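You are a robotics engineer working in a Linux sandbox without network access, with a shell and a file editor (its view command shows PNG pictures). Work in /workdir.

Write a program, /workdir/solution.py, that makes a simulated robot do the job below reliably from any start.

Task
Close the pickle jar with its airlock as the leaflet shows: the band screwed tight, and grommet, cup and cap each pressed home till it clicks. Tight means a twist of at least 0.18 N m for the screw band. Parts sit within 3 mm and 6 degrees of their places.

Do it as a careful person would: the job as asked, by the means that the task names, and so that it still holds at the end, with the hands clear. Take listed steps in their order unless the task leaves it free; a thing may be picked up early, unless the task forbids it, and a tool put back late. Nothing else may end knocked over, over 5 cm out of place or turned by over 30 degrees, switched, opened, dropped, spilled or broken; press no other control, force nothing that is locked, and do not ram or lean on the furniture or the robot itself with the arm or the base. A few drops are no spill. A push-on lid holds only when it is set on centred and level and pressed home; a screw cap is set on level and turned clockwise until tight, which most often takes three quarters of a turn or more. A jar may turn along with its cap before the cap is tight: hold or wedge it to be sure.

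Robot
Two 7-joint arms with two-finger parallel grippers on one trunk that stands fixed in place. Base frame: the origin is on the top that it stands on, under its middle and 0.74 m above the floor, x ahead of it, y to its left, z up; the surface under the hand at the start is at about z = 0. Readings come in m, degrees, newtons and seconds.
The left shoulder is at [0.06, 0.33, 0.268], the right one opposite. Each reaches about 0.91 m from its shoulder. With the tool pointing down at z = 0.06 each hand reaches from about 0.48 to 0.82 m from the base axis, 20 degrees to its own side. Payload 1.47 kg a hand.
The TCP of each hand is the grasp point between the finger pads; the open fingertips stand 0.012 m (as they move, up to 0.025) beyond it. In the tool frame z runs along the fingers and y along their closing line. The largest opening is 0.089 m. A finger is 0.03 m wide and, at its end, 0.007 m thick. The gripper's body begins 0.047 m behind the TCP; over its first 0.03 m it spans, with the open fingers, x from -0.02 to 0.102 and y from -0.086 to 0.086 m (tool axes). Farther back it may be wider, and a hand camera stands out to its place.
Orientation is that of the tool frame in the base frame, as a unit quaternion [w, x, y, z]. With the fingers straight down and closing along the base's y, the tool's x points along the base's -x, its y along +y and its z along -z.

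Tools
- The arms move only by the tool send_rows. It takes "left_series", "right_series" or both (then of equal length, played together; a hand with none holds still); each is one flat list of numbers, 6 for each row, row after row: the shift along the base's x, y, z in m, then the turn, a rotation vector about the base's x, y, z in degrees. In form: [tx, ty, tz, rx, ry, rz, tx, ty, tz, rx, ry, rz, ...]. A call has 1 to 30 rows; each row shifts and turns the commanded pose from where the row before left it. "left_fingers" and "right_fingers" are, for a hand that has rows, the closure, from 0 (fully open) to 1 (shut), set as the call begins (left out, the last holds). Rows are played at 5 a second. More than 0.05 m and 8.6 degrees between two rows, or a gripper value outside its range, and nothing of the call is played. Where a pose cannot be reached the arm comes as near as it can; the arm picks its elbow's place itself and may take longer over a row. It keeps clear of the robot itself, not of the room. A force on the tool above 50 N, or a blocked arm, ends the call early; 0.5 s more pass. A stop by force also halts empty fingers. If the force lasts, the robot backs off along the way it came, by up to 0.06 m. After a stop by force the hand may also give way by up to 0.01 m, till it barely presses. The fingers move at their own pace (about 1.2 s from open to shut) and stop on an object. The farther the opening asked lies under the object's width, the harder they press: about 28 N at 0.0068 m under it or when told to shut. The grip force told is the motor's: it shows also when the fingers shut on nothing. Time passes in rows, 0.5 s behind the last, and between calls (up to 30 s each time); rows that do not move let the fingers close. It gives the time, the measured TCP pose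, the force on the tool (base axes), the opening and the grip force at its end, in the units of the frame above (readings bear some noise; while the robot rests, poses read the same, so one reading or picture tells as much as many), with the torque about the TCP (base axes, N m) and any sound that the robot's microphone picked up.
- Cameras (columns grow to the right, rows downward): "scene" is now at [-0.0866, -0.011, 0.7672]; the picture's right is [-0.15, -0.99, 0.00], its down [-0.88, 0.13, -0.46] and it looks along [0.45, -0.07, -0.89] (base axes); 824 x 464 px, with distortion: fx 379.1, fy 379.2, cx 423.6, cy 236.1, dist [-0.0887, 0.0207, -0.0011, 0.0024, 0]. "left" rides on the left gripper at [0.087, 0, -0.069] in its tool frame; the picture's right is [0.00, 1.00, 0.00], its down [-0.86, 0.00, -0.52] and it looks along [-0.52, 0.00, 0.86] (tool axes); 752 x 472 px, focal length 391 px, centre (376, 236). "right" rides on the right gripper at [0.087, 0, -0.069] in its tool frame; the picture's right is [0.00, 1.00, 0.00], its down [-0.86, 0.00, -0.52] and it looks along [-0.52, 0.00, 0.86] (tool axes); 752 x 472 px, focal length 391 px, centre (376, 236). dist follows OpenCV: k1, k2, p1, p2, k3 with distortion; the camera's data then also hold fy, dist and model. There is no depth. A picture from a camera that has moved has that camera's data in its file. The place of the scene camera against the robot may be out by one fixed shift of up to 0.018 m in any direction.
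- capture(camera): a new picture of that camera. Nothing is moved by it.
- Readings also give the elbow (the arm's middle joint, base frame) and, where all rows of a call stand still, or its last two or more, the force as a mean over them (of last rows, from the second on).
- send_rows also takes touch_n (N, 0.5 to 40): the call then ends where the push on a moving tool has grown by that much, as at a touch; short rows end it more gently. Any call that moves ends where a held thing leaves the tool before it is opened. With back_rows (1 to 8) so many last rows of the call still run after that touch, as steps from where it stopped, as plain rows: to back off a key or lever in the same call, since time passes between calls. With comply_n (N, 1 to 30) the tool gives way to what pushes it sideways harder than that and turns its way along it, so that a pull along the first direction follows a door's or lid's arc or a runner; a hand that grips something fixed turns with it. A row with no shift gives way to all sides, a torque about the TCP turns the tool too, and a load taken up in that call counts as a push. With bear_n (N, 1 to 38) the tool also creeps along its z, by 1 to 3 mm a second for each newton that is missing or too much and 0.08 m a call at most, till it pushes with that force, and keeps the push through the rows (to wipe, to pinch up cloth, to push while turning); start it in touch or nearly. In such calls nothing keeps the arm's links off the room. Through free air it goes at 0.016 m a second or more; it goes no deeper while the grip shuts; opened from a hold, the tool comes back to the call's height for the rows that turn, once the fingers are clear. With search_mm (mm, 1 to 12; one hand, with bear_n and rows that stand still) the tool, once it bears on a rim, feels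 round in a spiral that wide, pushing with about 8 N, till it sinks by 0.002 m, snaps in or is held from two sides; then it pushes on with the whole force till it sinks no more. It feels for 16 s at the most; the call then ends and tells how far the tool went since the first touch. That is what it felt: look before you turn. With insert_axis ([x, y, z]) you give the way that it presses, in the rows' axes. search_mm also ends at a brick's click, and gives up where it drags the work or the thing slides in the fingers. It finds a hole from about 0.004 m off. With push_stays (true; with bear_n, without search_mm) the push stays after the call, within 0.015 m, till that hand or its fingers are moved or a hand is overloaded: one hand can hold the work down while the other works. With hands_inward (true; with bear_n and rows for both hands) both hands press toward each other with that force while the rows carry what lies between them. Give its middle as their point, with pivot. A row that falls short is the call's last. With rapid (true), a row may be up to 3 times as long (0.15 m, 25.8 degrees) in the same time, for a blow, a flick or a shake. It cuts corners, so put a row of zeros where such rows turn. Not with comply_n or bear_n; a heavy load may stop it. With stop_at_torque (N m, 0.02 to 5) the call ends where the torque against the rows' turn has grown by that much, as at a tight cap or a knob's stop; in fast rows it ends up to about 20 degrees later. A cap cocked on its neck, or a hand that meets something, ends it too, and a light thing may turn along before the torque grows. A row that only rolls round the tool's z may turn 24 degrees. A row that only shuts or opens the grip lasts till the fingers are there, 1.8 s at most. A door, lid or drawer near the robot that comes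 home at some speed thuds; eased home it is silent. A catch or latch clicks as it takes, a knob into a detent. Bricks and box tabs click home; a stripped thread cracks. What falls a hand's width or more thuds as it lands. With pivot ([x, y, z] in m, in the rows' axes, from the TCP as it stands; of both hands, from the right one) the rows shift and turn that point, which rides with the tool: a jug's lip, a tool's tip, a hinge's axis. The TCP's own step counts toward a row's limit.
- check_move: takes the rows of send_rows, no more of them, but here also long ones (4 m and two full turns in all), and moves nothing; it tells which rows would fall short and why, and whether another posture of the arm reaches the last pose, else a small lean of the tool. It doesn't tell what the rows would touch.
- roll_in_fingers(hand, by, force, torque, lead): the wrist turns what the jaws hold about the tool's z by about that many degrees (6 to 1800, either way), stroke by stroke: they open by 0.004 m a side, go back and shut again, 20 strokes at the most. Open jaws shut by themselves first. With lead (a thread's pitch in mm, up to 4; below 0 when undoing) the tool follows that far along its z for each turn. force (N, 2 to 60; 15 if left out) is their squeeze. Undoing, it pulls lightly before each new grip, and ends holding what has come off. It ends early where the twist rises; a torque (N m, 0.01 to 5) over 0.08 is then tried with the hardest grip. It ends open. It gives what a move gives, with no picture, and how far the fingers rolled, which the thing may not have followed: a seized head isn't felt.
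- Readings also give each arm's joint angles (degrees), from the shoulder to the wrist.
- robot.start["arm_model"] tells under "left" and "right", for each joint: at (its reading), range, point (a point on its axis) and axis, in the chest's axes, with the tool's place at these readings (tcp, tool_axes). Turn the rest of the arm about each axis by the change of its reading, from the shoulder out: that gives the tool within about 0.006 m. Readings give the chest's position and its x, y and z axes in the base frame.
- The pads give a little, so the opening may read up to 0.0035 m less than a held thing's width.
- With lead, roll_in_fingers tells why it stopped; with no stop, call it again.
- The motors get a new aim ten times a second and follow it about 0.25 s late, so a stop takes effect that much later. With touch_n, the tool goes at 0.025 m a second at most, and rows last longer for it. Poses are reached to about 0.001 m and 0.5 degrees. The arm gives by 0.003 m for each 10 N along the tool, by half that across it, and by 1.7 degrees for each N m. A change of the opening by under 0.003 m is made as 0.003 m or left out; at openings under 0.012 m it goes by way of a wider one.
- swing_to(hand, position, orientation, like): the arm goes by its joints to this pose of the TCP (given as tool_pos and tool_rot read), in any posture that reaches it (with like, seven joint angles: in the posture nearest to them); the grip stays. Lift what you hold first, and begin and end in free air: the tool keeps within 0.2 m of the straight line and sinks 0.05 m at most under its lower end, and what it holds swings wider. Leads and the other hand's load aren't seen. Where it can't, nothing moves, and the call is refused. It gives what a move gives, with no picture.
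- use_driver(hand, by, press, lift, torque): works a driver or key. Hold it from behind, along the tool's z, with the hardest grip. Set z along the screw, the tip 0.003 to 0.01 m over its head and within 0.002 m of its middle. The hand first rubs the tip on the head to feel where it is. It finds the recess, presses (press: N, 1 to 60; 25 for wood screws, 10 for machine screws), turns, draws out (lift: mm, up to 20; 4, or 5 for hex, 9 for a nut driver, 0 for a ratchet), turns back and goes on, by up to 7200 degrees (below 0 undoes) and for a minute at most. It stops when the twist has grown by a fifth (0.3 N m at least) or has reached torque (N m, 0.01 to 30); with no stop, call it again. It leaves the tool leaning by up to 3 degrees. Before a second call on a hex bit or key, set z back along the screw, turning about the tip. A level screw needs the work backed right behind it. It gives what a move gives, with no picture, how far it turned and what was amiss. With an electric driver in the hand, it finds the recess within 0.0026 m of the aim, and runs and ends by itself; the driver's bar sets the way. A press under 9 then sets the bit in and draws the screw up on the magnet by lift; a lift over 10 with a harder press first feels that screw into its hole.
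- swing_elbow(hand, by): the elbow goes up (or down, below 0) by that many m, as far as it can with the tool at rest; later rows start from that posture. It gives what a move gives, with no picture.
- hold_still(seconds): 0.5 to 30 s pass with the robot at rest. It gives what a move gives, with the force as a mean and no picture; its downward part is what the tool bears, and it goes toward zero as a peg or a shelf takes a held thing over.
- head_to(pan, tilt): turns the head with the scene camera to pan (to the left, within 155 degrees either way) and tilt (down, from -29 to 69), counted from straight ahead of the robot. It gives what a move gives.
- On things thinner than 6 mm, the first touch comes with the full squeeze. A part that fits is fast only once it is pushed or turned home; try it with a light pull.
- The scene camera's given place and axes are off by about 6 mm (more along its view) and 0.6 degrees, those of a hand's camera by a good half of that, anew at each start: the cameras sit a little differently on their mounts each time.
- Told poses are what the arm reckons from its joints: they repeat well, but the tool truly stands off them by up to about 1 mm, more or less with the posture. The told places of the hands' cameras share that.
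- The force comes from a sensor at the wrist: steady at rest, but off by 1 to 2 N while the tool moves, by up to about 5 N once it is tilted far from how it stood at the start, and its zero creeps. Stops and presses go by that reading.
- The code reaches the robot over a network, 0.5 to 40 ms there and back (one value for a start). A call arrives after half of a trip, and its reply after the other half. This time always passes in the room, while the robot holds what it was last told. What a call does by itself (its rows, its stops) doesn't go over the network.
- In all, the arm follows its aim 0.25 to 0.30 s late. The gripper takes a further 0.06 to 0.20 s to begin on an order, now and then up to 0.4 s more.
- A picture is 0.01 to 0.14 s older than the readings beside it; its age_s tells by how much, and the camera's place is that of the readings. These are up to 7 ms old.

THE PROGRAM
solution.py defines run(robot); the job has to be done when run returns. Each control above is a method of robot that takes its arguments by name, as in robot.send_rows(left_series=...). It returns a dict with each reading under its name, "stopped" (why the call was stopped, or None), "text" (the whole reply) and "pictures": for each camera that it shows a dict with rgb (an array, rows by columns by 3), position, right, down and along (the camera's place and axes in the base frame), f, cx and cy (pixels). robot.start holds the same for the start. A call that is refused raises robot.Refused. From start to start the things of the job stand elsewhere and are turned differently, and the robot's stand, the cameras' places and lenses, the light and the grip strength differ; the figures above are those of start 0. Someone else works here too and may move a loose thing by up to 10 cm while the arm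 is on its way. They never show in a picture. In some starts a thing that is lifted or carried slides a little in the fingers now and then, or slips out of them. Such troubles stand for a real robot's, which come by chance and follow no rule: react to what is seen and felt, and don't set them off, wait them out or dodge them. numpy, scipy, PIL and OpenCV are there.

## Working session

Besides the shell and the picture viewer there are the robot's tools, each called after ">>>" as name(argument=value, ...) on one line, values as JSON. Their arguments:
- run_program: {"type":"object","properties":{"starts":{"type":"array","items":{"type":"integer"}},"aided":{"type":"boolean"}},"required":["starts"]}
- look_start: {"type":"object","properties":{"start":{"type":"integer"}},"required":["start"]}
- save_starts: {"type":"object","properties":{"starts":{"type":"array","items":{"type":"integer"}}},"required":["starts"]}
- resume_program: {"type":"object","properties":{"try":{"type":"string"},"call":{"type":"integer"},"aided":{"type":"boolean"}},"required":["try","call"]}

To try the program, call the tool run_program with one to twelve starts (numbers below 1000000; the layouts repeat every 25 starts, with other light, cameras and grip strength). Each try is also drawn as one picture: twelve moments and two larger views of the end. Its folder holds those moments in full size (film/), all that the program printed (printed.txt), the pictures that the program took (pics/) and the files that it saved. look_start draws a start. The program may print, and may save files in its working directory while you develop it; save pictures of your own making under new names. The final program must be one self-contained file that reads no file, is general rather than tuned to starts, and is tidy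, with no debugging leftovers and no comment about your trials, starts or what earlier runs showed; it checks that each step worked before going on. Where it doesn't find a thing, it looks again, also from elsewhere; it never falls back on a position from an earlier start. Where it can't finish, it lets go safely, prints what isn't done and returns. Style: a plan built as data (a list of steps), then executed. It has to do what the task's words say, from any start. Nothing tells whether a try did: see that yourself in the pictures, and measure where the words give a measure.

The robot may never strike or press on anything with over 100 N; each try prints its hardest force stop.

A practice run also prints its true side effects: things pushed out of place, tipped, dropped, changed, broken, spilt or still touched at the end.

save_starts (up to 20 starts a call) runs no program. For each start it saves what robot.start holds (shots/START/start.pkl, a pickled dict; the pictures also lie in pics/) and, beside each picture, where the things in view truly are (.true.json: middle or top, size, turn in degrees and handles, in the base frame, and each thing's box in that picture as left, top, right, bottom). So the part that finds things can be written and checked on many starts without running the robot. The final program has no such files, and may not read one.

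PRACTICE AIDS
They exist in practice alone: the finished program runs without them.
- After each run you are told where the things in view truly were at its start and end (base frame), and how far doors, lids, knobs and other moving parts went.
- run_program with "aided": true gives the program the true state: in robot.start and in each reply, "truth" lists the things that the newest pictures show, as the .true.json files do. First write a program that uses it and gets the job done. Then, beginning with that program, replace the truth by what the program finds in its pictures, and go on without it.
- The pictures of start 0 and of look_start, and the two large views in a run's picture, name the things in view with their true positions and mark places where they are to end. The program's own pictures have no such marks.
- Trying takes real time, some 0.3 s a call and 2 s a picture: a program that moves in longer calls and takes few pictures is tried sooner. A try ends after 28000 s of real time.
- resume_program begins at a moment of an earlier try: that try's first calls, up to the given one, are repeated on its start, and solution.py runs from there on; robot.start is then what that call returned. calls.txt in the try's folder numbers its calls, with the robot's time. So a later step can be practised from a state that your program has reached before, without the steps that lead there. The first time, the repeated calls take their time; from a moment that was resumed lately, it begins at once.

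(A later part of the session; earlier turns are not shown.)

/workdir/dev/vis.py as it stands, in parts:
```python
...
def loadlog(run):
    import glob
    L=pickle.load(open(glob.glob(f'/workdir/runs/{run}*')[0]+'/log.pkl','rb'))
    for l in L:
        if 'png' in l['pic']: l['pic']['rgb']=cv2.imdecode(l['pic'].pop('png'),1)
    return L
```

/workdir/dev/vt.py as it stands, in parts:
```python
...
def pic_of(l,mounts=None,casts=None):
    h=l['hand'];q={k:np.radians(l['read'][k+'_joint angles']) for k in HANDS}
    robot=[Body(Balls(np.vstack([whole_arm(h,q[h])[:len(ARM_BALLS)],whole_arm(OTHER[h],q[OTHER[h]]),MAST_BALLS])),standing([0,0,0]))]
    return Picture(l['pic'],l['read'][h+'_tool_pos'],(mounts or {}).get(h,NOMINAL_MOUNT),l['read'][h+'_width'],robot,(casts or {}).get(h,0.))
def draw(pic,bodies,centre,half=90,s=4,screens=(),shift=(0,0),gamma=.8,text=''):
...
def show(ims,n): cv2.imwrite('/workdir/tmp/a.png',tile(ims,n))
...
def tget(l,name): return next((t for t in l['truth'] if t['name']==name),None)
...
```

```bash
cd /workdir && cut -c1-200 runs/035_start11/log.txt | head -70; cat runs/035_start11/printed.txt | tail -20
```

```text
[0|0] == survey cpu 0
[19|35] survey jar [ 231.9 -161.6] sure True err [-0.1  0.4] yaw -171.0 [] 3 {'left': 0.93, 'right': 0.95}
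[23|49] locate_jar jar [ 231.9 -161.4] sure True err [-0.1  0.6] yaw -171.0
[23|49] == mount guard cpu 11
[32|63] LOCATE guard [186.1 -43.5  18.4] err [ 0.1  0.5 -0.6] tilt 30/31
[32|63]  picks 31 4s right cost 2.6 lean -30 at [-8.2  0.  23.7] w 0.012 open 0.030 q [ 64. -21.   6. 145.  -2.  62.  57.]
[38|81]  hover err [-0.7  0.1 -1.1] tilt 30/31 sup 0.60 n 174
[40|88]  felt, left 1.0
[43|92]  hold True err [-0.6  0.  -0.2] tilt 30/30 in tool [ 5.2 -0.1 23.8] sup 0.57 n 167 slid 0.57
[51|100]  see None True err [ 0.2  0.5 57.8] tilt 0/0 off [-0.  -0.  -0.4] sup 0.74 n 656 tower sup 0.74 n 656
[53|101]  hold True err [-0.3 -0.7 -0.4] tilt 0/0 in tool [ 5.3 -0.1 24.1] sup 0.59 n 169 slid 0.63
[55|103]    rows {'touch_n': 3.5} p [ 237.7 -157.4  172.1] F [0.2, -0.1, -0.6] Mz -0.01 w 0.0119   9 (right hand): the force on the tool changed by as much as was asked
[56|105]    rows {'touch_n': 3.5} p [ 237.7 -157.3  172.2] F [0.2, 0.0, -0.5] Mz -0.01 w 0.0119   2 (right hand): the force on the tool changed by as much as was asked
[56|106]  felt, left 12.7
[57|106]    rows {'bear_n': 8, 'search_mm': 3} p [ 237.2 -157.5  154.1] F [0.1, -0.2, 0.3] Mz 0.0 w 0.0119  row 5 (right hand): it sank and bears again, or is held from two sides
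[64|115]  see guard True err [ 0.9  0.5 -0. ] tilt 1/0 off [0.4 0.1 0. ] sup 0.62 n 322 tower sup 0.51 n 772
[64|115] == mount seal cpu 20
[70|124] LOCATE seal [280.1 -15.4  10.1] err [ 0.1  0.6 -0.9] tilt 22/23
[70|124]  picks 28 1s right cost 1.4 lean 0 at [ 0.   0.  24.1] w 0.048 open 0.066 q [ 39.   1.   6. 125.  16.  70.  53.]
[74|133]  hover err [-0.4  0.7 -1. ] tilt 23/23 sup 0.78 n 259
[77|141]  felt, left 0.5
[80|144]  hold True err [-0.6  0.6  0.3] tilt 23/23 in tool [-0.4  0.  24.9] sup 0.63 n 233 slid 0.64
[82|147]    resid [ 1.3 -0.1  0.8] [ 43.   0.   1. 122.  17.  76.  53.]
[83|147]     swing_to None stopped (right hand): the held thing left the tool; the commanded pose is now the measured one
[83|149] Setback while trying to set the seal on: the seal has slipped out of the fingers
[83|149] == mount seal cpu 23
[104|188] survey jar [ 231.6 -161.3] sure True err [-0.4  0.7] yaw -171.0 ['seal'] 3 {'left': 0.93, 'right': 0.95}
[123|223] survey jar [ 231.9 -161.4] sure True err [-0.1  0.6] yaw -171.0 ['seal'] 3 {'left': 0.93, 'right': 0.95}
[141|262] survey jar [ 231.3 -161.7] sure True err [-0.7  0.3] yaw -171.0 ['seal'] 3 {'left': 0.93, 'right': 0.95}
[158|298] survey jar [ 232.  -161.6] sure True err [-0.   0.4] yaw -171.0 [] 3 {'left': 0.93, 'right': 0.95}
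[164|313] Setback while trying to set the seal on: the seal is not to be seen
[164|313] == mount seal cpu 50
[198|376] survey jar [ 232.  -161.5] sure True err [0.  0.5] yaw -171.0 ['seal'] 3 {'left': 0.93, 'right': 0.95}
[219|418] survey jar [ 231.9 -161.9] sure True err [-0.1  0.1] yaw -171.0 ['seal'] 3 {'left': 0.93, 'right': 0.95}
[219|418] Setback while trying to set the seal on: the seal is not to be seen
[219|418] == mount seal cpu 68
[236|452] survey jar [ 232.1 -161.7] sure True err [0.1 0.3] yaw -171.0 ['seal'] 3 {'left': 0.93, 'right': 0.95}
[257|493] survey jar [ 231.9 -161.2] sure True err [-0.1  0.8] yaw -171.0 ['seal'] 3 {'left': 0.93, 'right': 0.95}
[274|528] survey jar [ 231.6 -161. ] sure True err [-0.4  1. ] yaw -171.0 ['seal'] 3 {'left': 0.93, 'right': 0.95}
[293|564] survey jar [ 232.  -161.3] sure True err [-0.   0.7] yaw -171.0 ['seal'] 3 {'left': 0.93, 'right': 0.95}
[310|600] survey jar [ 231.8 -161.5] sure True err [-0.2  0.5] yaw -171.0 ['seal'] 3 {'left': 0.93, 'right': 0.95}
[329|641] survey jar [ 231.7 -162.6] sure True err [-0.3 -0.6] yaw -171.0 ['seal'] 3 {'left': 0.93, 'right': 0.95}
[329|641] Setback while trying to set the seal on: the seal is not to be seen
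[329|641] == mount seal cpu 109
[348|677] survey jar [ 231.9 -161.9] sure True err [-0.1  0.1] yaw -171.0 [] 3 {'left': 0.93, 'right': 0.95}
[377|736] survey jar [ 231.3 -161.5] sure True err [-0.7  0.5] yaw -171.0 ['seal'] 3 {'left': 0.93, 'right': 0.95}
[394|767] survey jar [ 231.9 -161.1] sure True err [-0.1  0.9] yaw -171.0 ['seal'] 3 {'left': 0.93, 'right': 0.95}
[411|802] survey jar [ 233.1 -161.8] sure True err [1.1 0.2] yaw -171.0 ['seal'] 3 {'left': 0.93, 'right': 0.95}
[411|802] Setback while trying to set the seal on: the seal is not to be seen
[411|802] == mount seal cpu 134
[431|841] survey jar [ 231.4 -161. ] sure True err [-0.6  1. ] yaw -171.0 [] 3 {'left': 0.93, 'right': 0.95}
[462|908] survey jar [ 232.9 -161. ] sure True err [0.9 1. ] yaw -171.0 [] 3 {'left': 0.93, 'right': 0.95}
[468|919] Setback while trying to set the seal on: the seal is not to be seen
[468|919] == mount seal cpu 152
[497|973] survey jar [ 232.  -161.2] sure True err [0.  0.8] yaw -171.0 ['seal'] 3 {'left': 0.93, 'right': 0.95}
[516|1002] survey jar [ 232.1 -161.6] sure True err [0.1 0.4] yaw -171.0 [] 3 {'left': 0.93, 'right': 0.95}
[522|1015] LOCATE seal [ 225.1 -171.   155. ] err [ 0.1  0.  -1. ] tilt 109/109
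[522|1015]  picks 4 1s right cost 6.3 lean -90 at [-20.4   0.   14.8] w 0.048 open 0.066 q [   5.  -42.   12.  138. -159.  -69.  137.]
[529|1030]  hover err [-0.6 -0.5 -0.8] tilt 109/109 sup 0.55 n 325
[531|1036]  felt, left 0.5
[534|1040]  hold False err [2.  5.3 4.6] tilt 109/127 in tool [14.6  0.  20.3] sup 0.32 n 351 slid 0.38
[535|1043]    refused swing_to it found no way there; nothing moved
[541|1051] Setback while trying to set the seal on: there is no view of the jar's top
[542|1053] == mount seal cpu 167
[543|1054] Setback while trying to set the seal on: there is no view of the jar's top
[547|1066]  felt, left 0.4
[554|1078] Not done: set the seal on; set the lid on; set the band on; screw the band tight; set the grommet on; press the grommet home; set the cup on; press the cup home; set the bell on; set the ca
[83] Setback while trying to set the seal on: the seal has slipped out of the fingers
[164] Setback while trying to set the seal on: the seal is not to be seen
[219] Setback while trying to set the seal on: the seal is not to be seen
[329] Setback while trying to set the seal on: the seal is not to be seen
[541] Setback while trying to set the seal on: there is no view of the jar's top
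[543] Setback while trying to set the seal on: there is no view of the jar's top
[554] Not done: set the seal on; set the lid on; set the band on; screw the band tight; set the grommet on; press the grommet home; set the cup on; press th
```

```bash
cd /workdir && cat dev/vt.py dev/vis.py dev/t_dbg.py dev/sub.py; ls runs/035_start11 runs/035_start11/film
```

```text
from common import *
from vis import tile,loadlog
import json,os
def mount_from(x): return NOMINAL_MOUNT@Pose(np.array(x[3:6]),from_rotvec(x[:3]))
CAL0={h:mount_from(x) for h,x in pickle.load(open('/workdir/runs/011_start0/cal.pkl','rb')).items()}
def pic_of(l,mounts=None,casts=None):
    h=l['hand'];q={k:np.radians(l['read'][k+'_joint angles']) for k in HANDS}
    robot=[Body(Balls(np.vstack([whole_arm(h,q[h])[:len(ARM_BALLS)],whole_arm(OTHER[h],q[OTHER[h]]),MAST_BALLS])),standing([0,0,0]))]
    return Picture(l['pic'],l['read'][h+'_tool_pos'],(mounts or {}).get(h,NOMINAL_MOUNT),l['read'][h+'_width'],robot,(casts or {}).get(h,0.))
def draw(pic,bodies,centre,half=90,s=4,screens=(),shift=(0,0),gamma=.8,text=''):
    c=np.round(pic.project(np.array(centre))).astype(int)
    M=np.array([[s,0,-(c[0]-half)*s],[0,s,-(c[1]-half)*s]],float)
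    im=cv2.warpAffine(pic.rgb[...,::-1].copy(),M,(int(2*half*s),int(2*half*s)),flags=cv2.INTER_CUBIC);im=(255*(im.clip(0,255)/255)**gamma).astype(np.uint8)
    for b in bodies:
        o=Outline(b,pic,screens)
        for u in o.pixels+shift:
            v=M@np.r_[u,1];cv2.circle(im,(int(v[0]*16),int(v[1]*16)),14,(255,255,0),-1,cv2.LINE_AA,4)
    cv2.putText(im,text,(3,14),0,.45,(255,255,255))
    return im
def show(ims,n): cv2.imwrite('/workdir/tmp/a.png',tile(ims,n))
def mvec(m):
    d=NOMINAL_MOUNT.inverse()@m;return np.r_[np.degrees(to_rotvec(d.R)),d.p*1000]
STARTS=(26,29,34,36,39,43)
def mounts_of(L):
    out={}
    for h in HANDS:
        ls=[l for l in L if l['hand']==h and l['tag'].startswith(('survey','fingers'))][:2]
        out[h]=max((measure_mount(pic_of(l)) for l in ls),key=lambda r:r[1])[0]
    return out
def tget(l,name): return next((t for t in l['truth'] if t['name']==name),None)
def at(p,axis=UP): return Pose(np.array(p,float),align(UP,unit(axis)))
ALL=[f'025_start{n}' for n in STARTS]+[f'026_start{n}' for n in (52,53,56,58,60,62,65,66,69,71,73,74)]
SH={'pickle guard':Solid((0,19.55,0,3.1),(0,5.9,0,20.2),(0,5.1,0,21)),'rubber seal':Solid((17,19.3,0,7.7),(17,24,5.3,7.7)),
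'airlock lid':Solid((7.85,16,0,7),(7.85,24,4.2,7),(7.85,12.85,0,17.9)),'screw band':Solid((25,27.4,0,16.9),(18.35,27.4,15.2,16.9)),
'rubber grommet':Solid((4.8,6.8,0,16.8),(4.8,11.4,8.1,16.8)),'floating bell':Solid((6.7,10.35,0,30.4),(0,10.35,28,30.4)),
'vented cap':Solid((19.4,22.05,0,11.9),(0,21.25,9.4,13)),'airlock cup':Solid((0,4.3,0,22),(0,19,20.2,22.2),(17.2,19,20.2,68))}
def load_run(run):
    L=loadlog(run);f=f'/workdir/tmp/mounts_{run}.pkl'
    if os.path.exists(f): M={h:Pose(*v) for h,v in pickle.load(open(f,'rb')).items()}
    else: M=mounts_of(L);pickle.dump({h:(m.p,m.R) for h,m in M.items()},open(f,'wb'))
    return L,M
import pickle,cv2,numpy as np
def proj(pic,P):
    d=np.atleast_2d(P)-pic['position'];z=d@pic['along']
    return np.c_[pic['cx']+pic['f']*(d@pic['right'])/z,pic['cy']+pic['f']*(d@pic['down'])/z]
def tile(ims,n):
    ims=list(ims)
    while len(ims)%n: ims.append(np.zeros_like(ims[0]))
    return np.vstack([np.hstack(ims[i:i+n]) for i in range(0,len(ims),n)])
def loadlog(run):
    import glob
    L=pickle.load(open(glob.glob(f'/workdir/runs/{run}*')[0]+'/log.pkl','rb'))
    for l in L:
        if 'png' in l['pic']: l['pic']['rgb']=cv2.imdecode(l['pic'].pop('png'),1)
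    return L
from vt import *
from t_scene import TN,setup
np.set_printoptions(precision=1,suppress=True,linewidth=150)
class FakeRobot:
    start={**{h+'_joint angles':np.degrees(PARKQ) for h in HANDS},**{h+'_width':OPEN for h in HANDS}}
def scene_of(run,upto=None):
    f=f'/workdir/tmp/scene_{run}.pkl';job=Job(FakeRobot());sc=job.scene
    if not os.path.exists(f):
        L,M,casts,P,T=setup(run)
        sc.find_leaflet(P);sc.update_jar(P);sc.find_boards(P)
        for p in PARTS: sc.update_part(p,P)
        pickle.dump(dict(jar=(sc.jar.p,sc.jar.R),leaf=[(b.shape.half*2,b.pose.p,b.pose.R) for b in sc.leaflet],boards=[(b.shape is BOARD,b.pose.p,b.pose.R) for b in sc.boards],loose={p.name:(v.p,v.R) for p,v in sc.loose.items()}),open(f,'wb'))
    d=pickle.load(open(f,'rb'))
    sc.jar=Pose(*d['jar']);sc.jar_is_sure=True;sc.leaflet=[Body(Block(*s),Pose(p,R)) for s,p,R in d['leaf']]
    sc.boards=[Body(BOARD if b else SOCKET,Pose(p,R)) for b,p,R in d['boards']];sc.loose={p:Pose(*d['loose'][p.name]) for p in PARTS}
    for p in PARTS[:PARTS.index(upto) if upto else 0]:
        sc.mount(p)
        if p is BAND: sc.mounted[p]-=.007
    return job
def desc(k): return f"{k.hand} cost {k.cost:.1f} lean {angle_between(k.grasp.tool.axis,-UP)*np.sign(k.grasp.tool.R[2,0]):.0f} at {k.grasp.tool.p*1000} g{k.grasp.cost:.1f} open {k.opening:.3f} q {np.degrees(k.posture).round()}"
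if __name__=='__main__':
    for run,part in (('025_start26',LID),('026_start60',GROMMET),('026_start52',BAND),('026_start69',BELL),('026_start66',LID)):
        job=scene_of(run,part);pose=job.scene.loose[part];print(run,part.name,pose.p*1000,job.scene.jar.p*1000)
        r=job.planner.picks_for_jar(part,pose)
        for h in HANDS:
            k=next((k for k in r if k.hand==h),None);print('  ',h,k and desc(k))
            g=grasps(part,0)[0];pl=job.planner.placings(h,part,g.tool,g.width,job.planner.fall(part,g.tool,g.width))
            print('     placings',len(pl),pl and (round(pl[0][0],2),np.degrees(pl[0][2]).round()))
            sp=job.arms.space(h);best=None
            for s in range(0,360,15):
                w=sp.way_down(standing(pose.p)@Pose(np.zeros(3),turn(UP,s))@g.tool,HOVER*UP,hand_balls(.04),PARKED,[.04]*2)
                if w and(best is None or w[0]<best[0]): best=w
            print('     way',best and (round(best[0],2),np.degrees(best[1]).round()))
def sub(f,a,b,n=1):
    f='/workdir/'+f;s=open(f).read();assert a in s,(f,a);assert n==0 or s.count(a)==n,(f,a,s.count(a));open(f,'w').write(s.replace(a,b))
def between(f,a,b,new):
    f='/workdir/'+f;s=open(f).read();i=s.index(a);j=s.index(b,i) if b else len(s);open(f,'w').write(s[:i]+new+s[j:])
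runs/035_start11:
calls.txt
film
film.png
log.pkl
log.txt
pics
printed.txt
solution.py

runs/035_start11/film:
00_0s.png
01_46s.png
02_88s.png
03_110s.png
04_171s.png
05_246s.png
06_348s.png
07_490s.png
08_676s.png
09_789s.png
10_927s.png
11_1078s.png
```

```bash
cd /workdir/dev && cat > t11.py <<'E'
from vt import *
import sys
L=loadlog('035_start11')
ims=[]
for l in L:
    t=tget(l,'rubber seal')
    if l['call']>78 and t: print(l['call'],l['tag'][-40:],np.array(t['centre'])*1000,t['tilt'])
sel=[l for l in L if l['call']>83 and tget(l,'rubber seal')]
for l in sel[:6]+sel[-8:-2]:
    ims.append(draw(pic_of(l),[],tget(l,'rubber seal')['centre'],half=75,s=2,text=str(l['call'])))
show(ims,4)
E
OMP_NUM_THREADS=1 python t11.py | awk 'NR<6 || NR%12==0'; grep -n "^8[0-5]" ../runs/035_start11/calls.txt | cut -c1-260
```

```text
80 /mount:seal/take:seal/measure_hold [281. -11.  63.] 23
85 /mount:seal/locate:seal [ 225. -171.  156.] 109
87 /mount:seal/locate:seal [ 225. -171.  156.] 109
89 /mount:seal/locate:seal/survey [ 225. -171.  156.] 109
92 /mount:seal/locate:seal/survey [ 225. -171.  156.] 109
118 /mount:seal/locate:seal/survey [ 225. -171.  156.] 109
153 /mount:seal/locate:seal/survey [ 225. -171.  156.] 109
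178 /mount:seal/locate:seal [ 225. -171.  156.] 109
216 /mount:seal/locate:seal/survey [ 225. -171.  156.] 109
254 /mount:seal/locate:seal/survey [ 225. -171.  156.] 109
293 /mount:seal/locate:seal/survey [ 225. -171.  156.] 109
329 /mount:seal/locate:seal/survey [ 225. -171.  156.] 109
365 /mount:seal/locate:seal/survey [ 225. -171.  156.] 109
403 /mount:seal/locate:seal/survey [ 225. -171.  156.] 109
441 /mount:seal/locate:seal [ 225. -171.  156.] 109
475 /mount:seal/locate:seal [ 225. -171.  156.] 109
511 /mount:seal/locate:seal/survey [ 225. -171.  156.] 109
80:80 144.3 s capture
81:81 146.0 s send_rows
82:82 146.7 s send_rows
83:83 148.6 s swing_to
84:84 152.6 s swing_to
85:85 152.7 s capture
```

View /workdir/tmp/a.png

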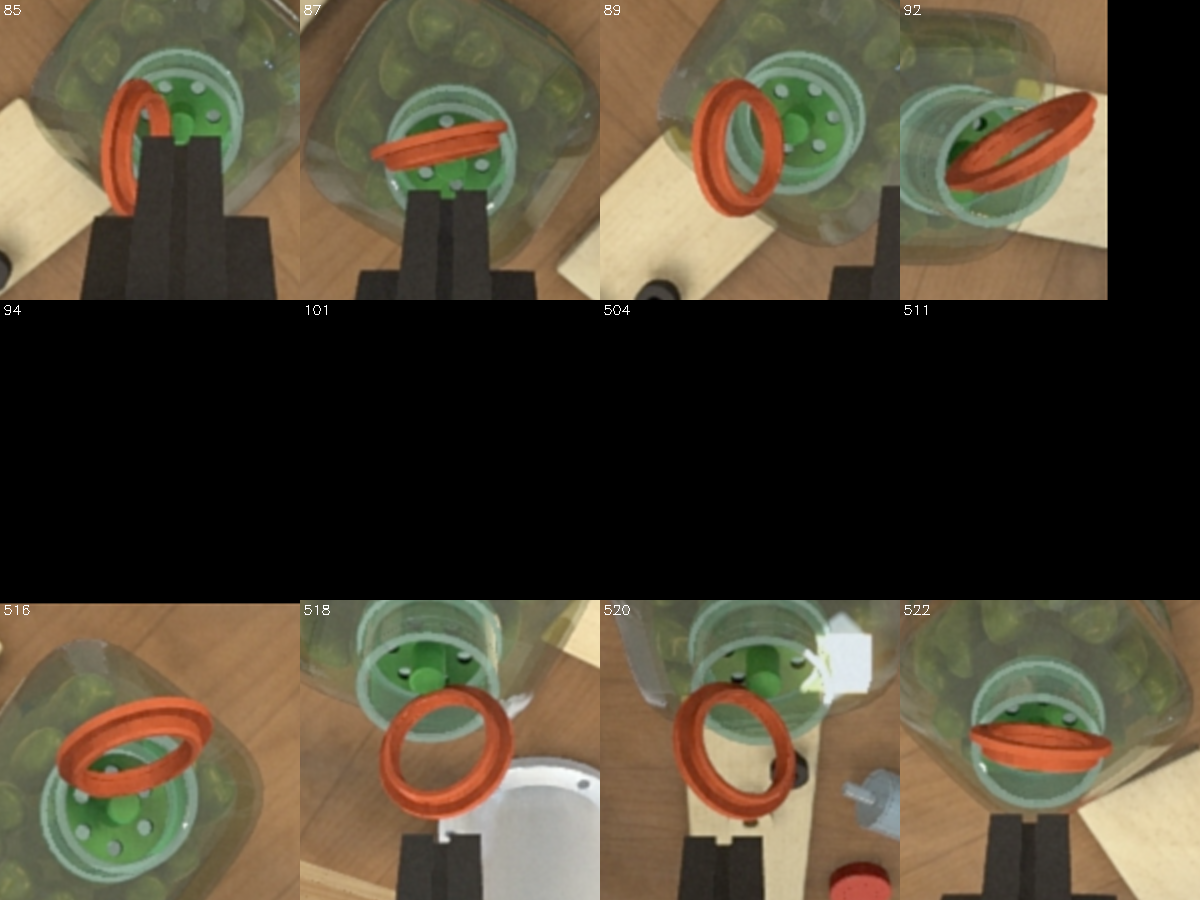

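```bash
cd /workdir && cut -c1-190 runs/035_start14/log.txt | sed -n '/== mount grommet/,$p' | grep -v "survey jar" | head -70
```

```text
[188|333] == mount grommet cpu 36
[271|493] Setback while trying to set the grommet on: the grommet is not to be seen
[271|493] == mount grommet cpu 53
[340|615] Setback while trying to set the grommet on: the grommet is not to be seen
[340|615] == mount grommet cpu 65
[421|764] Setback while trying to set the grommet on: the grommet is not to be seen
[421|764] == mount grommet cpu 81
[511|949] Setback while trying to set the grommet on: the grommet is not to be seen
[511|949] == mount grommet cpu 95
[525|975]    swing False asked [ -11.  -57.  -39.   88.   47.  113. -114.] got [ -27.  -46.  -45.   86.   60.  126. -122.]
[594|1107] LOCATE grommet [ 300.9 -312.8   11.9] err [-0.1 -0.8  1.9] tilt 57/56
[594|1107]  NO PICKS
[594|1107]  NO PICKS
[609|1138] LOCATE cup [ 281.9 -341.5   19. ] err [ 0.9 -0.5 -0. ] tilt 90/90
[609|1138]  picks 1 0s right cost 3.2 lean -45 at [-13.1   0.   35. ] w 0.038 open 0.056 q [ -37.  -38.  -16.  166.   31.   75. -130.]
[613|1148]  hover err [ 0.8 -0.9  0. ] tilt 90/90 sup 0.88 n 154
[615|1155]  felt, left 0.9
[618|1159]  hold True err [ 0.6 -1.1  0.6] tilt 90/90 in tool [16.3 -0.2 33.3] sup 0.72 n 174 slid 0.54
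[627|1180]  felt, left 0.8
[629|1184] == mount grommet cpu 121
[640|1201] LOCATE grommet [ 302.3 -311.8    9.7] err [ 1.3  0.2 -0.3] tilt 55/55
[640|1201]  NO PICKS
[640|1201]  picks 12 2s left cost 3.0 lean -45 at [-14.8   0.   17.2] w 0.023 open 0.041 q [ 71.  46.   2.  68. -12.  62.  72.]
[652|1228]  hover err [-0.3 -1.1  0.7] tilt 55/55 sup 0.63 n 108
[654|1235]  felt, left 0.3
[657|1240]  hold True err [-3.6  0.1 -2.6] tilt 53/56 in tool [-1.7 -0.7 25.7] sup 0.59 n 79 slid 0.69
[663|1254]  felt, left 0.8
[665|1257] == mount grommet cpu 128
[669|1262] LOCATE grommet [465.  259.8   8.4] err [-0.   0.8 -0.6] tilt 0/0
[669|1262]  picks 44 1s left cost 0.5 lean 0 at [ 0.   0.  24.8] w 0.023 open 0.041 q [ 11.  -7.  -1. 135.  -0.  52.  70.]
[673|1270]  hover err [ 0.6 -0.8 -0.6] tilt 0/0 sup 0.83 n 102
[675|1276]  felt, left 1.0
[678|1280]  hold True err [ 0.2 -0.8 -0.3] tilt 0/0 in tool [-0.2  0.  23.5] sup 0.51 n 114 slid 0.56
[686|1291]  see lid True err [ 0.  -1.   0.2] tilt 1/0 off [-0.3 -0.1  0.2] sup 0.77 n 348 tower sup 0.67 n 937
[688|1292]  hold True err [-1.2 -0.6  0.7] tilt 0/0 in tool [-0.3 -0.  23.4] sup 0.55 n 115 slid 0.61
[690|1295]    rows {'touch_n': 3.5} p [ 239.  -166.2  187.7] F [0.0, 0.6, 0.3] Mz 0.0 w 0.0228   10 (left hand): the force on the tool changed by as much as was asked
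[691|1297]    rows {'touch_n': 3.5} p [ 239.  -166.2  187.8] F [0.3, 0.8, 0.2] Mz 0.0 w 0.0228  w 4 (left hand): the force on the tool changed by as much as was asked
[691|1299]  felt, left 7.1
[692|1299]    rows {'bear_n': 8, 'search_mm': 3} p [ 238.9 -165.4  182.8] F [-0.7, -0.8, 0.9] Mz 0.0 w 0.0228   row 5 (left hand): it sank and bears again, or is held from two sides
[699|1307]  see grommet True err [-0.4 -1.1  0.5] tilt 0/0 off [-0.   0.   0.5] sup 0.81 n 310 tower sup 0.71 n 948
[699|1307] == press grommet cpu 133
[706|1315]  see grommet True err [-0.5 -0.8  0.4] tilt 0/0 off [ 0.1 -0.   0.4] sup 0.83 n 258 tower sup 0.73 n 927
[708|1317]    rows {'touch_n': 3.5} p [ 238.3 -166.1  192.1] F [0.4, 0.0, 0.2] Mz -0.01 w 0.0   14 (left hand): the force on the tool changed by as much as was asked
[709|1320]    rows {'touch_n': 3.5} p [ 238.4 -166.4  192.1] F [0.5, 0.2, 0.8] Mz -0.01 w 0.0  w 4 (left hand): the force on the tool changed by as much as was asked
[709|1322]  felt, left 5.1
[710|1322]    rows {} p [ 238.4 -166.6  192.1] F [1.4, -0.1, 3.3] Mz -0.01 w 0.0  
[711|1323]    rows {} p [ 238.8 -167.   192.1] F [1.0, -0.2, 6.1] Mz -0.01 w 0.0  
[712|1324]    rows {} p [ 238.9 -167.2  192.1] F [-0.2, 2.1, 10.2] Mz -0.01 w 0.0  
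[713|1325]    rows {} p [ 239.2 -167.5  192. ] F [-0.8, 4.4, 15.1] Mz -0.01 w 0.0  
[714|1326]    rows {} p [ 239.  -167.6  191.9] F [-1.1, 7.0, 21.4] Mz -0.01 w 0.0  
[715|1328]    rows {} p [ 239.  -167.5  191.8] F [-2.2, 7.7, 25.9] Mz -0.01 w 0.0  
[716|1329]    rows {} p [ 239.  -166.7  190.7] F [-2.1, 8.4, 29.2] Mz -0.02 w 0.0 snap 
[717|1330]    rows {} p [ 238.  -166.6  191.8] F [0.5, 0.1, 0.0] Mz 0.0 w 0.0  
[718|1333] == mount cup cpu 134
[725|1343] LOCATE cup [341.9 219.4  19. ] err [0.9 0.4 0. ] tilt 90/90
[725|1343]  picks 2 0s left cost 3.4 lean -45 at [-13.1   0.   35. ] w 0.038 open 0.056 q [ 64. -15.  -7. 149. -42.  76. 139.]
[729|1354]  hover err [ 0.1 -1.1  0. ] tilt 90/90 sup 0.87 n 164
[731|1361]  felt, left 0.5
[734|1365]  hold True err [ 0.9 -1.  -0.1] tilt 90/90 in tool [16.  -0.  34.1] sup 0.76 n 173 slid 0.77
[742|1374]  see grommet True err [-0.4 -0.5 -0.8] tilt 1/0 off [ 0.  -0.1 -0.8] sup 0.68 n 211 tower sup 0.66 n 335
[744|1376]  hold True err [ 0.3 -0.  -0.3] tilt 0/0 in tool [16.   0.1 34. ] sup 0.62 n 176 slid 0.66
[746|1377]    rows {'touch_n': 3.5} p [ 250.1 -159.2  233.2] F [-0.9, 0.0, 1.7] Mz 0.01 w 0.038   11 (left hand): the force on the tool changed by as much as was asked
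[747|1380]    rows {'touch_n': 3.5} p [ 250.  -159.1  233.1] F [-1.0, 0.0, 1.7] Mz 0.02 w 0.038  w 4 (left hand): the force on the tool changed by as much as was asked
[747|1381]  felt, left 19.3
[748|1381]    rows {'bear_n': 8, 'search_mm': 3} p [ 250.  -156.7  216.3] F [-2.6, -7.0, 6.2] Mz 0.08 w 0.038  
Traceback (most recent call last):
  File "/workdir/dev/hooks.py", line 88, in run
    G['run'](Proxy(robot))
    ~~~~~~~~^^^^^^^^^^^^^^
  File "/workdir/src/i_job.py", line 364, in run
```

```bash
cd /workdir && cut -c1-190 runs/035_start16/log.txt | sed -n '/== mount cup/,$p' | head -40; for s in 5 8 10 13 15; do echo "--- $s"; grep -B7 -A3 Setback runs/035_start$s/log.txt | cut -c1-190; done
```

```text
[302|510] == mount cup cpu 58
[311|521] LOCATE cup [ 202.2 -131.2   28.9] err [ 0.2 -0.2 -0.1] tilt 90/90
[311|521]  picks 8 5s left cost 4.0 lean -90 at [-18.5  -0.    8.9] w 0.038 open 0.056 q [ 69.   4.  -5. 122.  18.  57. -12.]
[315|537]  hover err [-0.1 -0.3 -0. ] tilt 90/90 sup 0.64 n 232
[318|544]    resid [-1.1  0.1  0.8] [ 68.  18.  -0. 127.  26.  37. -19.]
[318|544]  felt, left 1.4
[321|548]  hold True err [-0.1  0.3  0.2] tilt 90/90 in tool [ 9.2 -0.  19. ] sup 0.65 n 253 slid 0.66
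[325|554] Setback while trying to set the cup on: there is no view of the jar's top
[326|556] == mount cup cpu 68
[327|557] Setback while trying to set the cup on: there is no view of the jar's top
[328|558] == mount cup cpu 68
[329|559] Setback while trying to set the cup on: there is no view of the jar's top
[330|561] == mount cup cpu 69
[331|562] Setback while trying to set the cup on: there is no view of the jar's top
[332|563] == mount cup cpu 69
[333|564] Setback while trying to set the cup on: there is no view of the jar's top
[334|566] == mount cup cpu 70
[335|567] Setback while trying to set the cup on: there is no view of the jar's top
[336|568] == mount cup cpu 70
[337|569] Setback while trying to set the cup on: there is no view of the jar's top
[338|571] == mount cup cpu 70
[339|572] Setback while trying to set the cup on: there is no view of the jar's top
[344|585]  felt, left 0.2
[352|600] Not done: set the cup on; press the cup home; set the bell on; set the cap on; press the cap home; look the airlock over
--- 5
[367|632]  see bell True err [-0.2 -0.2 -1.1] tilt 0/0 off [ 1.3  1.4 -1.1] sup 0.79 n 283 tower sup 0.44 n 823
[367|632] == mount cap cpu 64
[381|656] locate_jar jar [ 178.5 -200.7] sure True err [ 0.5 -0.7] yaw 22.0
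[381|656] LOCATE cap [ 239.  -593.4   12.1] err [ 0.  -0.4  0.1] tilt 15/15
[381|656]  picks 48 1s right cost 2.2 lean -15 at [ 0.8 -0.  19.5] w 0.044 open 0.062 q [-56. -25.   1. 152.   1.  53. 127.]
[386|666]  hover err [-0.3 -0.3  0.6] tilt 16/15 sup 0.60 n 214
[388|673]  felt, left 0.6
[390|677] Setback while trying to set the cap on: the cap has slipped out of the fingers
[391|679] == mount cap cpu 68
[416|710] survey jar [ 179.5 -201. ] sure True err [ 1.5 -1. ] yaw 22.0 ['cap'] 3 {'left': 0.92, 'right': 0.93}
[433|740] survey jar [ 178.6 -201.2] sure True err [ 0.6 -1.2] yaw 22.0 ['cap'] 3 {'left': 0.92, 'right': 0.93}
[452|772] survey jar [ 178.8 -200.6] sure True err [ 0.8 -0.6] yaw 22.0 ['cap'] 3 {'left': 0.92, 'right': 0.93}
[464|788]     swing_to thud stopped (right hand): the held thing left the tool; the commanded pose is now the measured one
[464|790] Setback while trying to set the cap on: the right arm was stopped on its way: stopped (right hand): the held thing left the tool; the commanded pose is now the measured one
[464|790] == mount cap cpu 78
[483|822] survey jar [ 178.1 -201.4] sure True err [ 0.1 -1.4] yaw 22.0 [] 3 {'left': 0.92, 'right': 0.93}
[495|847] LOCATE cap [ 246.9 -563.5    6.5] err [-0.1 -0.5 -0.5] tilt 0/0
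--- 8
[48|95]  felt, left 3.2
[54|100]  see guard True err [0.6 0.2 0.5] tilt 0/0 off [0.6 0.7 0.6] sup 0.63 n 316 tower sup 0.63 n 944
[54|100] == mount seal cpu 16
[59|107] LOCATE seal [266.9  68.6  13.9] err [-0.1  0.6 -0.1] tilt 0/0
[59|107]  picks 48 1s right cost 1.2 lean 0 at [ 0.   0.  24.1] w 0.048 open 0.066 q [ 60.  -0.   2. 127.   0.  54.  18.]
[63|116]  hover err [-0.5  0.6 -0.1] tilt 0/0 sup 0.81 n 227
[65|123]  felt, left 0.5
[67|127] Setback while trying to set the seal on: the fingers missed the seal
[68|128] == mount seal cpu 18
[72|132] LOCATE seal [271.8  45.5  13.9] err [-0.2  0.5 -0.1] tilt 0/0
[72|132]  picks 48 1s right cost 1.1 lean 0 at [ 0.   0.  24.1] w 0.048 open 0.066 q [ 60.  -4.   1. 130.   0.  53.  61.]
--- 10
[189|343] The band is tight at 0.50 N m.
[189|343] == mount grommet cpu 35
[195|350] LOCATE grommet [ 212.1 -338.1   18.4] err [ 0.1 -0.1 -0.6] tilt 0/0
[195|350]  picks 28 2s right cost 2.6 lean 0 at [ 0.   0.  24.8] w 0.023 open 0.041 q [ 89. -64. -59. 169. 125. -70. -71.]
[200|361]    swing False asked [ 29. -57. -21. 140.  88.  -9. -36.] got [ 13. -53. -15. 140.  94.   5. -36.]
[205|366]  hover err [-0.3 -0.1 -0.6] tilt 0/0 sup 0.88 n 102
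[207|373]  felt, left 0.4
[209|375] Setback while trying to set the grommet on: the fingers missed the grommet
[210|377] == mount grommet cpu 40
[224|393] LOCATE grommet [ 193.7 -390.7   18.4] err [-0.3  0.3 -0.6] tilt 0/0
[224|393]  picks 10 2s right cost 3.6 lean 0 at [11.   0.  24.8] w 0.023 open 0.041 q [ 73. -68. -60. 170. 123. -73.  34.]
--
[253|436]    rows {'touch_n': 3.5} p [ 276.7 -200.2  188.8] F [-0.1, 0.2, 0.8] Mz 0.0 w 0.0224  13 (right hand): the force on the tool changed by as much as was asked
[254|438]    rows {'touch_n': 3.5} p [ 276.7 -200.1  188.8] F [0.3, 0.3, 0.6] Mz 0.0 w 0.0224   4 (right hand): the force on the tool changed by as much as was asked
[254|440]  felt, left 6.0
[260|444]  see grommet True err [-0.4  0.4 -0.9] tilt 5/19 off [-2.1  0.3  1.1] sup 0.41 n 326 tower sup 0.44 n 829
[260|444] == press grommet cpu 47
[264|450] locate_jar jar [ 286.3 -199. ] sure True err [0.3 0. ] yaw 95.0
[270|456]  see grommet False err [-0.4  0.1 -1.8] tilt 5/19 off [-2.7  0.1  0.2] sup 0.44 n 298 tower sup 0.49 n 921
[270|456] Setback while trying to press the grommet home: the grommet is not seen on its seat
[270|456] == mount grommet cpu 49
[274|463] LOCATE grommet [ 284.1 -198.9  160. ] err [ 0.1  0.1 -1. ] tilt 18/19
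[274|463]  picks 48 1s right cost 1.1 lean 0 at [ 0.   0.  26.3] w 0.023 open 0.041 q [  43.  -56.    2.  148.  -14.   79. -121.]
--- 13
[109|186]    rows {'touch_n': 3.5} p [ 305.6 -152.3  172.5] F [0.0, -0.4, 0.5] Mz -0.01 w 0.026   3 (right hand): the force on the tool changed by as much as was asked
[109|187]  felt, left 2.4
[115|192]  see lid True err [ 0.7 -0.3 -0.7] tilt 0/0 off [-0.  -0.  -0.7] sup 0.78 n 642 tower sup 0.67 n 909
[115|192] == mount band cpu 25
[121|204] LOCATE band [246.7 254.6  18.5] err [ 0.7  0.6 -0.5] tilt 0/0
[121|204]  picks 48 1s right cost 0.3 lean 0 at [ 0.   0.  18.5] w 0.055 open 0.073 q [ 73.  31.  -1.  84.   1.  65. 102.]
[125|212]  hover NONE true [240. 225.  19.] 0 sup 0.08 n 257
[125|212] Setback while trying to set the band on: the band is no longer where it was
[126|214] == mount band cpu 29
[136|231] LOCATE band [239.9 224.8  18.5] err [-0.1 -0.2 -0.5] tilt 0/0
[136|231]  picks 48 1s right cost 0.2 lean 0 at [ 0.   0.  18.5] w 0.055 open 0.073 q [69. 24.  3. 94. -2. 62. 88.]
--- 15
[358|600]  see cup True err [0.7 0.2 1.2] tilt 0/0 off [ 0.2 -0.2  1.2] sup 0.56 n 598 tower sup 0.53 n 979
[360|602]  hold True err [-1.   0.3 -0.3] tilt 0/0 in tool [-0.2 -0.1 18.7] sup 0.76 n 243 slid 0.77
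[362|604]    rows {'touch_n': 3.5} p [194.1 101.7 238.8] F [-0.2, -0.3, 0.3] Mz 0.02 w 0.0444  w 9 (left hand): the force on the tool changed by as much as was asked
[363|606]    rows {'touch_n': 3.5} p [194.1 101.8 238.4] F [-0.2, -0.3, -0.2] Mz 0.02 w 0.0444  w 4 (left hand): the force on the tool changed by as much as was asked
[363|607]  felt, left 10.2
[364|607]    rows {'bear_n': 8, 'search_mm': 3} p [193.2 102.2 232.6] F [-0.1, -0.2, 0.3] Mz 0.01 w 0.0444   row 5 (left hand): it sank and bears again, or is held from two sides
[371|618]  see cap False err [0.5 0.2 1.7] tilt 8/12 off [ 0.9 -0.1  4.7] sup 0.51 n 535 tower sup 0.43 n 924
[371|618] Setback while trying to set the cap on: the cap is not seen on its seat
[371|618] == mount cap cpu 69
[375|623] LOCATE cap [194.7 102.1 215.8] err [0.7 0.1 0.8] tilt 12/12
[375|623]  picks 48 1s left cost 0.3 lean 0 at [ 0.   0.  18.6] w 0.044 open 0.062 q [ 54. -33.  -4. 123.   7.  98. -26.]
```

```bash
cd /workdir/dev && cat > t11.py <<'E'
from vt import *
L=loadlog('035_start5')
ims=[]
for l in L:
    if 380<l['call']<470:
        t=tget(l,'vented cap');r=l['read']
        if l['call']<412 or l['call']>455: print(l['call'],l['hand'],l['tag'][-30:],r['right_width'],r['right_gripper_force'],np.array(r['right_tool_pos']),t and (np.array(t['centre'])*1000,t['tilt']))
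        if l['hand']=='right' and len(ims)<4: ims.append(cv2.resize(l['pic']['rgb'][...,::-1],None,fx=.6,fy=.6))
show(ims,2)
E
OMP_NUM_THREADS=1 python t11.py; sed -n '/^\[464/,$p' ../runs/035_start5/log.txt | cut -c1-170 | head -12;  sed -n '/^\[224/,/^\[254/p' ../runs/035_start10/log.txt | cut -c1-170;  sed -n '/== mount cap/,/^\[358/p' ../runs/035_start15/log.txt | cut -c1-170
```

```text
381 right ount:cap/locate:cap/locate_jar 0.0256 0.0 [ 0.2487 -0.1599  0.3043] (array([ 239., -593.,   12.]), 15)
386 right /mount:cap/take:cap 0.0624 0.0 [ 0.2445 -0.5935  0.0862] (array([ 239., -593.,   12.]), 15)
393 right /mount:cap/locate:cap 0.0439 22.0 [ 0.2236 -0.574   0.317 ] (array([ 215., -567.,  301.]), 34)
395 right /mount:cap/locate:cap 0.0439 21.7 [ 0.2232 -0.6104  0.3173] (array([ 215., -618.,  301.]), 34)
397 right /mount:cap/locate:cap/survey 0.0439 21.6 [ 0.1999 -0.1834  0.317 ] (array([ 189., -188.,  301.]), 34)
399 right /mount:cap/locate:cap/survey 0.0439 21.3 [ 0.31   -0.41    0.3169] (array([ 300., -415.,  301.]), 34)
401 right /mount:cap/locate:cap/survey 0.0439 21.4 [ 0.1772 -0.4836  0.3172] (array([ 168., -490.,  301.]), 34)
410 left /mount:cap/locate:cap/survey 0.0439 21.2 [-0.2908 -0.5335  0.3471] (array([-296., -536.,  328.]), 14)
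457 left /mount:cap/locate:cap/survey 0.0436 16.7 [-0.2908 -0.5332  0.3469] (array([-294., -535.,  332.]), 22)
463 right /mount:cap/locate:cap/survey 0.0436 17.5 [ 0.1067 -0.6471  0.3166] (array([ 100., -652.,  303.]), 41)
467 right /mount:cap/locate:cap/survey 0.036 0.0 [ 0.1044 -0.1522  0.3168] (array([ 247., -563.,    7.]), 0)
469 right /mount:cap/locate:cap/survey 0.036 0.0 [ 0.3456 -0.2843  0.3171] (array([ 247., -563.,    7.]), 0)
[464|788]     swing_to thud stopped (right hand): the held thing left the tool; the commanded pose is now the measured one
[464|790] Setback while trying to set the cap on: the right arm was stopped on its way: stopped (right hand): the held thing left the tool; the commanded pose is now the 
[464|790] == mount cap cpu 78
[483|822] survey jar [ 178.1 -201.4] sure True err [ 0.1 -1.4] yaw 22.0 [] 3 {'left': 0.92, 'right': 0.93}
[495|847] LOCATE cap [ 246.9 -563.5    6.5] err [-0.1 -0.5 -0.5] tilt 0/0
[495|847]  picks 10 0s right cost 2.5 lean 0 at [ 0.   0.  20.1] w 0.044 open 0.062 q [-54. -30.   3. 156.   2.  54. 127.]
[499|856]  hover err [-0.  -0.4 -0.4] tilt 0/0 sup 0.58 n 198
[501|863]  felt, left 0.3
[504|867]  hold True err [-0.2  0.7 -0.4] tilt 0/0 in tool [ 0.   0.  19.9] sup 0.68 n 224 slid 0.68
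[508|874]    refused swing_to it found no way there; nothing moved
[515|882]  see cup True err [-0.5 -0.1 -0. ] tilt 0/0 off [-0.2 -0.1  0. ] sup 0.55 n 590 tower sup 0.47 n 917
[517|883]  hold True err [ 0.9 -0.6 -1.2] tilt 2/2 in tool [ 0.5 -0.  18.5] sup 0.63 n 229 slid 0.73
[224|393] LOCATE grommet [ 193.7 -390.7   18.4] err [-0.3  0.3 -0.6] tilt 0/0
[224|393]  picks 10 2s right cost 3.6 lean 0 at [11.   0.  24.8] w 0.023 open 0.041 q [ 73. -68. -60. 170. 123. -73.  34.]
[232|406]  hover err [-0.4  0.  -0.6] tilt 0/0 sup 0.84 n 92
[234|413]  felt, left 0.5
[237|417]  hold True err [-0.5  0.1 -0.4] tilt 0/0 in tool [11.3 -0.  24.6] sup 0.58 n 115 slid 0.60
[239|421]    refused swing_to it found no way there; nothing moved
[239|421]    refused swing_to it found no way there; nothing moved
[245|428]    resid [ 0.3 -0.6  1.2] [ 31. -67.  -3. 164.  -3.  82.  23.]
[248|430]  see lid True err [-0.3  0.2 -0.1] tilt 0/0 off [-0.   0.  -0.1] sup 0.76 n 379 tower sup 0.67 n 862
[251|434]  hold True err [-1.4  0.1 -1.3] tilt 2/0 in tool [10.  -0.1 26. ] sup 0.54 n 115 slid 0.62
[253|436]    rows {'touch_n': 3.5} p [ 276.7 -200.2  188.8] F [-0.1, 0.2, 0.8] Mz 0.0 w 0.0224  13 (right hand): the force on the tool changed by as much as was asked
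[254|438]    rows {'touch_n': 3.5} p [ 276.7 -200.1  188.8] F [0.3, 0.3, 0.6] Mz 0.0 w 0.0224   4 (right hand): the force on the tool changed by as much as was asked
[337|568] == mount cap cpu 65
[342|574] LOCATE cap [ 251.9 -284.3    6.6] err [ 0.9 -1.3 -0.4] tilt 0/0
[342|574]  picks 48 1s left cost 0.8 lean 0 at [ 0.   0.  20.1] w 0.044 open 0.062 q [64. 38. 12. 74. -8. 68. 77.]
[346|582]  hover err [-0.7 -0.5 -0.4] tilt 0/0 sup 0.68 n 207
[348|588]  felt, left 0.9
[351|592]  hold True err [-0.4 -0.7  1.2] tilt 0/0 in tool [-0.3 -0.1 18.8] sup 0.78 n 241 slid 0.80
[358|600]  see cup True err [0.7 0.2 1.2] tilt 0/0 off [ 0.2 -0.2  1.2] sup 0.56 n 598 tower sup 0.53 n 979
[371|618] == mount cap cpu 69
[375|623] LOCATE cap [194.7 102.1 215.8] err [0.7 0.1 0.8] tilt 12/12
[375|623]  picks 48 1s left cost 0.3 lean 0 at [ 0.   0.  18.6] w 0.044 open 0.062 q [ 54. -33.  -4. 123.   7.  98. -26.]
[379|630]  hover err [ 0.7 -0.2  1.3] tilt 11/12 sup 0.74 n 218
[382|638]  felt, left 0.8
[385|642]  hold True err [0.3 0.3 1.3] tilt 11/11 in tool [ 0.4 -0.  19. ] sup 0.81 n 235 slid 0.81
[390|647]  see cup True err [ 0.5 -0.3  1.4] tilt 1/0 off [ 0.  -0.4  1.4] sup 0.59 n 589 tower sup 0.48 n 983
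[392|648]  hold True err [-0.1 -0.4  2. ] tilt 0/1 in tool [ 0.4 -0.  19. ] sup 0.71 n 236 slid 0.70
[394|650]    rows {'touch_n': 3.5} p [193.7 101.4 232.8] F [-0.1, -0.1, 0.2] Mz 0.02 w 0.044   15 (left hand): the force on the tool changed by as much as was asked
[395|653]    rows {'touch_n': 3.5} p [193.4 102.3 232.7] F [-0.1, -0.6, 0.5] Mz 0.02 w 0.044  w 4 (left hand): the force on the tool changed by as much as was asked
[395|655]  felt, left 4.2
[401|660]  see cap True err [0.6 0.  1.4] tilt 0/0 off [-0.2 -0.3  1.4] sup 0.73 n 537 tower sup 0.59 n 912
[401|660] == press cap cpu 74
[407|666]  see cap True err [0.8 0.3 1.2] tilt 0/0 off [-0.1 -0.3  1.2] sup 0.73 n 540 tower sup 0.59 n 884
[409|668]    rows {'touch_n': 3.5} p [194.4 102.  244.4] F [0.0, -0.3, 0.2] Mz 0.02 w 0.0121   18 (left hand): the force on the tool changed by as much as was asked
[410|672]    rows {'touch_n': 3.5} p [194.  102.4 244.4] F [0.2, -0.5, 0.6] Mz 0.02 w 0.0121  w 4 (left hand): the force on the tool changed by as much as was asked
[410|673]  felt, left 4.9
[411|673]    rows {} p [194.2 102.1 244.3] F [0.0, 0.0, 3.7] Mz 0.02 w 0.0121  
[412|675]    rows {} p [194.5 102.1 244.2] F [-0.4, 0.0, 6.9] Mz 0.01 w 0.0121  
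[413|676]    rows {} p [194.4 101.6 244. ] F [-0.3, 1.5, 12.5] Mz 0.01 w 0.0121  
[414|677]    rows {} p [194.4 101.3 244.2] F [-1.1, 4.1, 16.7] Mz 0.0 w 0.0121  
[415|678]    rows {} p [194.5 101.4 244. ] F [-1.9, 4.4, 21.8] Mz 0.01 w 0.0123  
[416|679]    rows {} p [194.7 101.6 243.8] F [-2.9, 4.5, 26.7] Mz 0.02 w 0.0128  
[417|680]    rows {} p [194.5 101.8 243. ] F [-4.5, 5.8, 31.2] Mz 0.02 w 0.0128 snap 
[418|682]    rows {} p [193.9 103.1 244. ] F [0.3, -0.4, -0.5] Mz 0.02 w 0.0121  
[419|685] == check cpu 75
[423|690] locate_jar jar [193.8 102.8] sure True err [0.8 0.8] yaw -89.0
[427|697] The jar is closed with its airlock.
```

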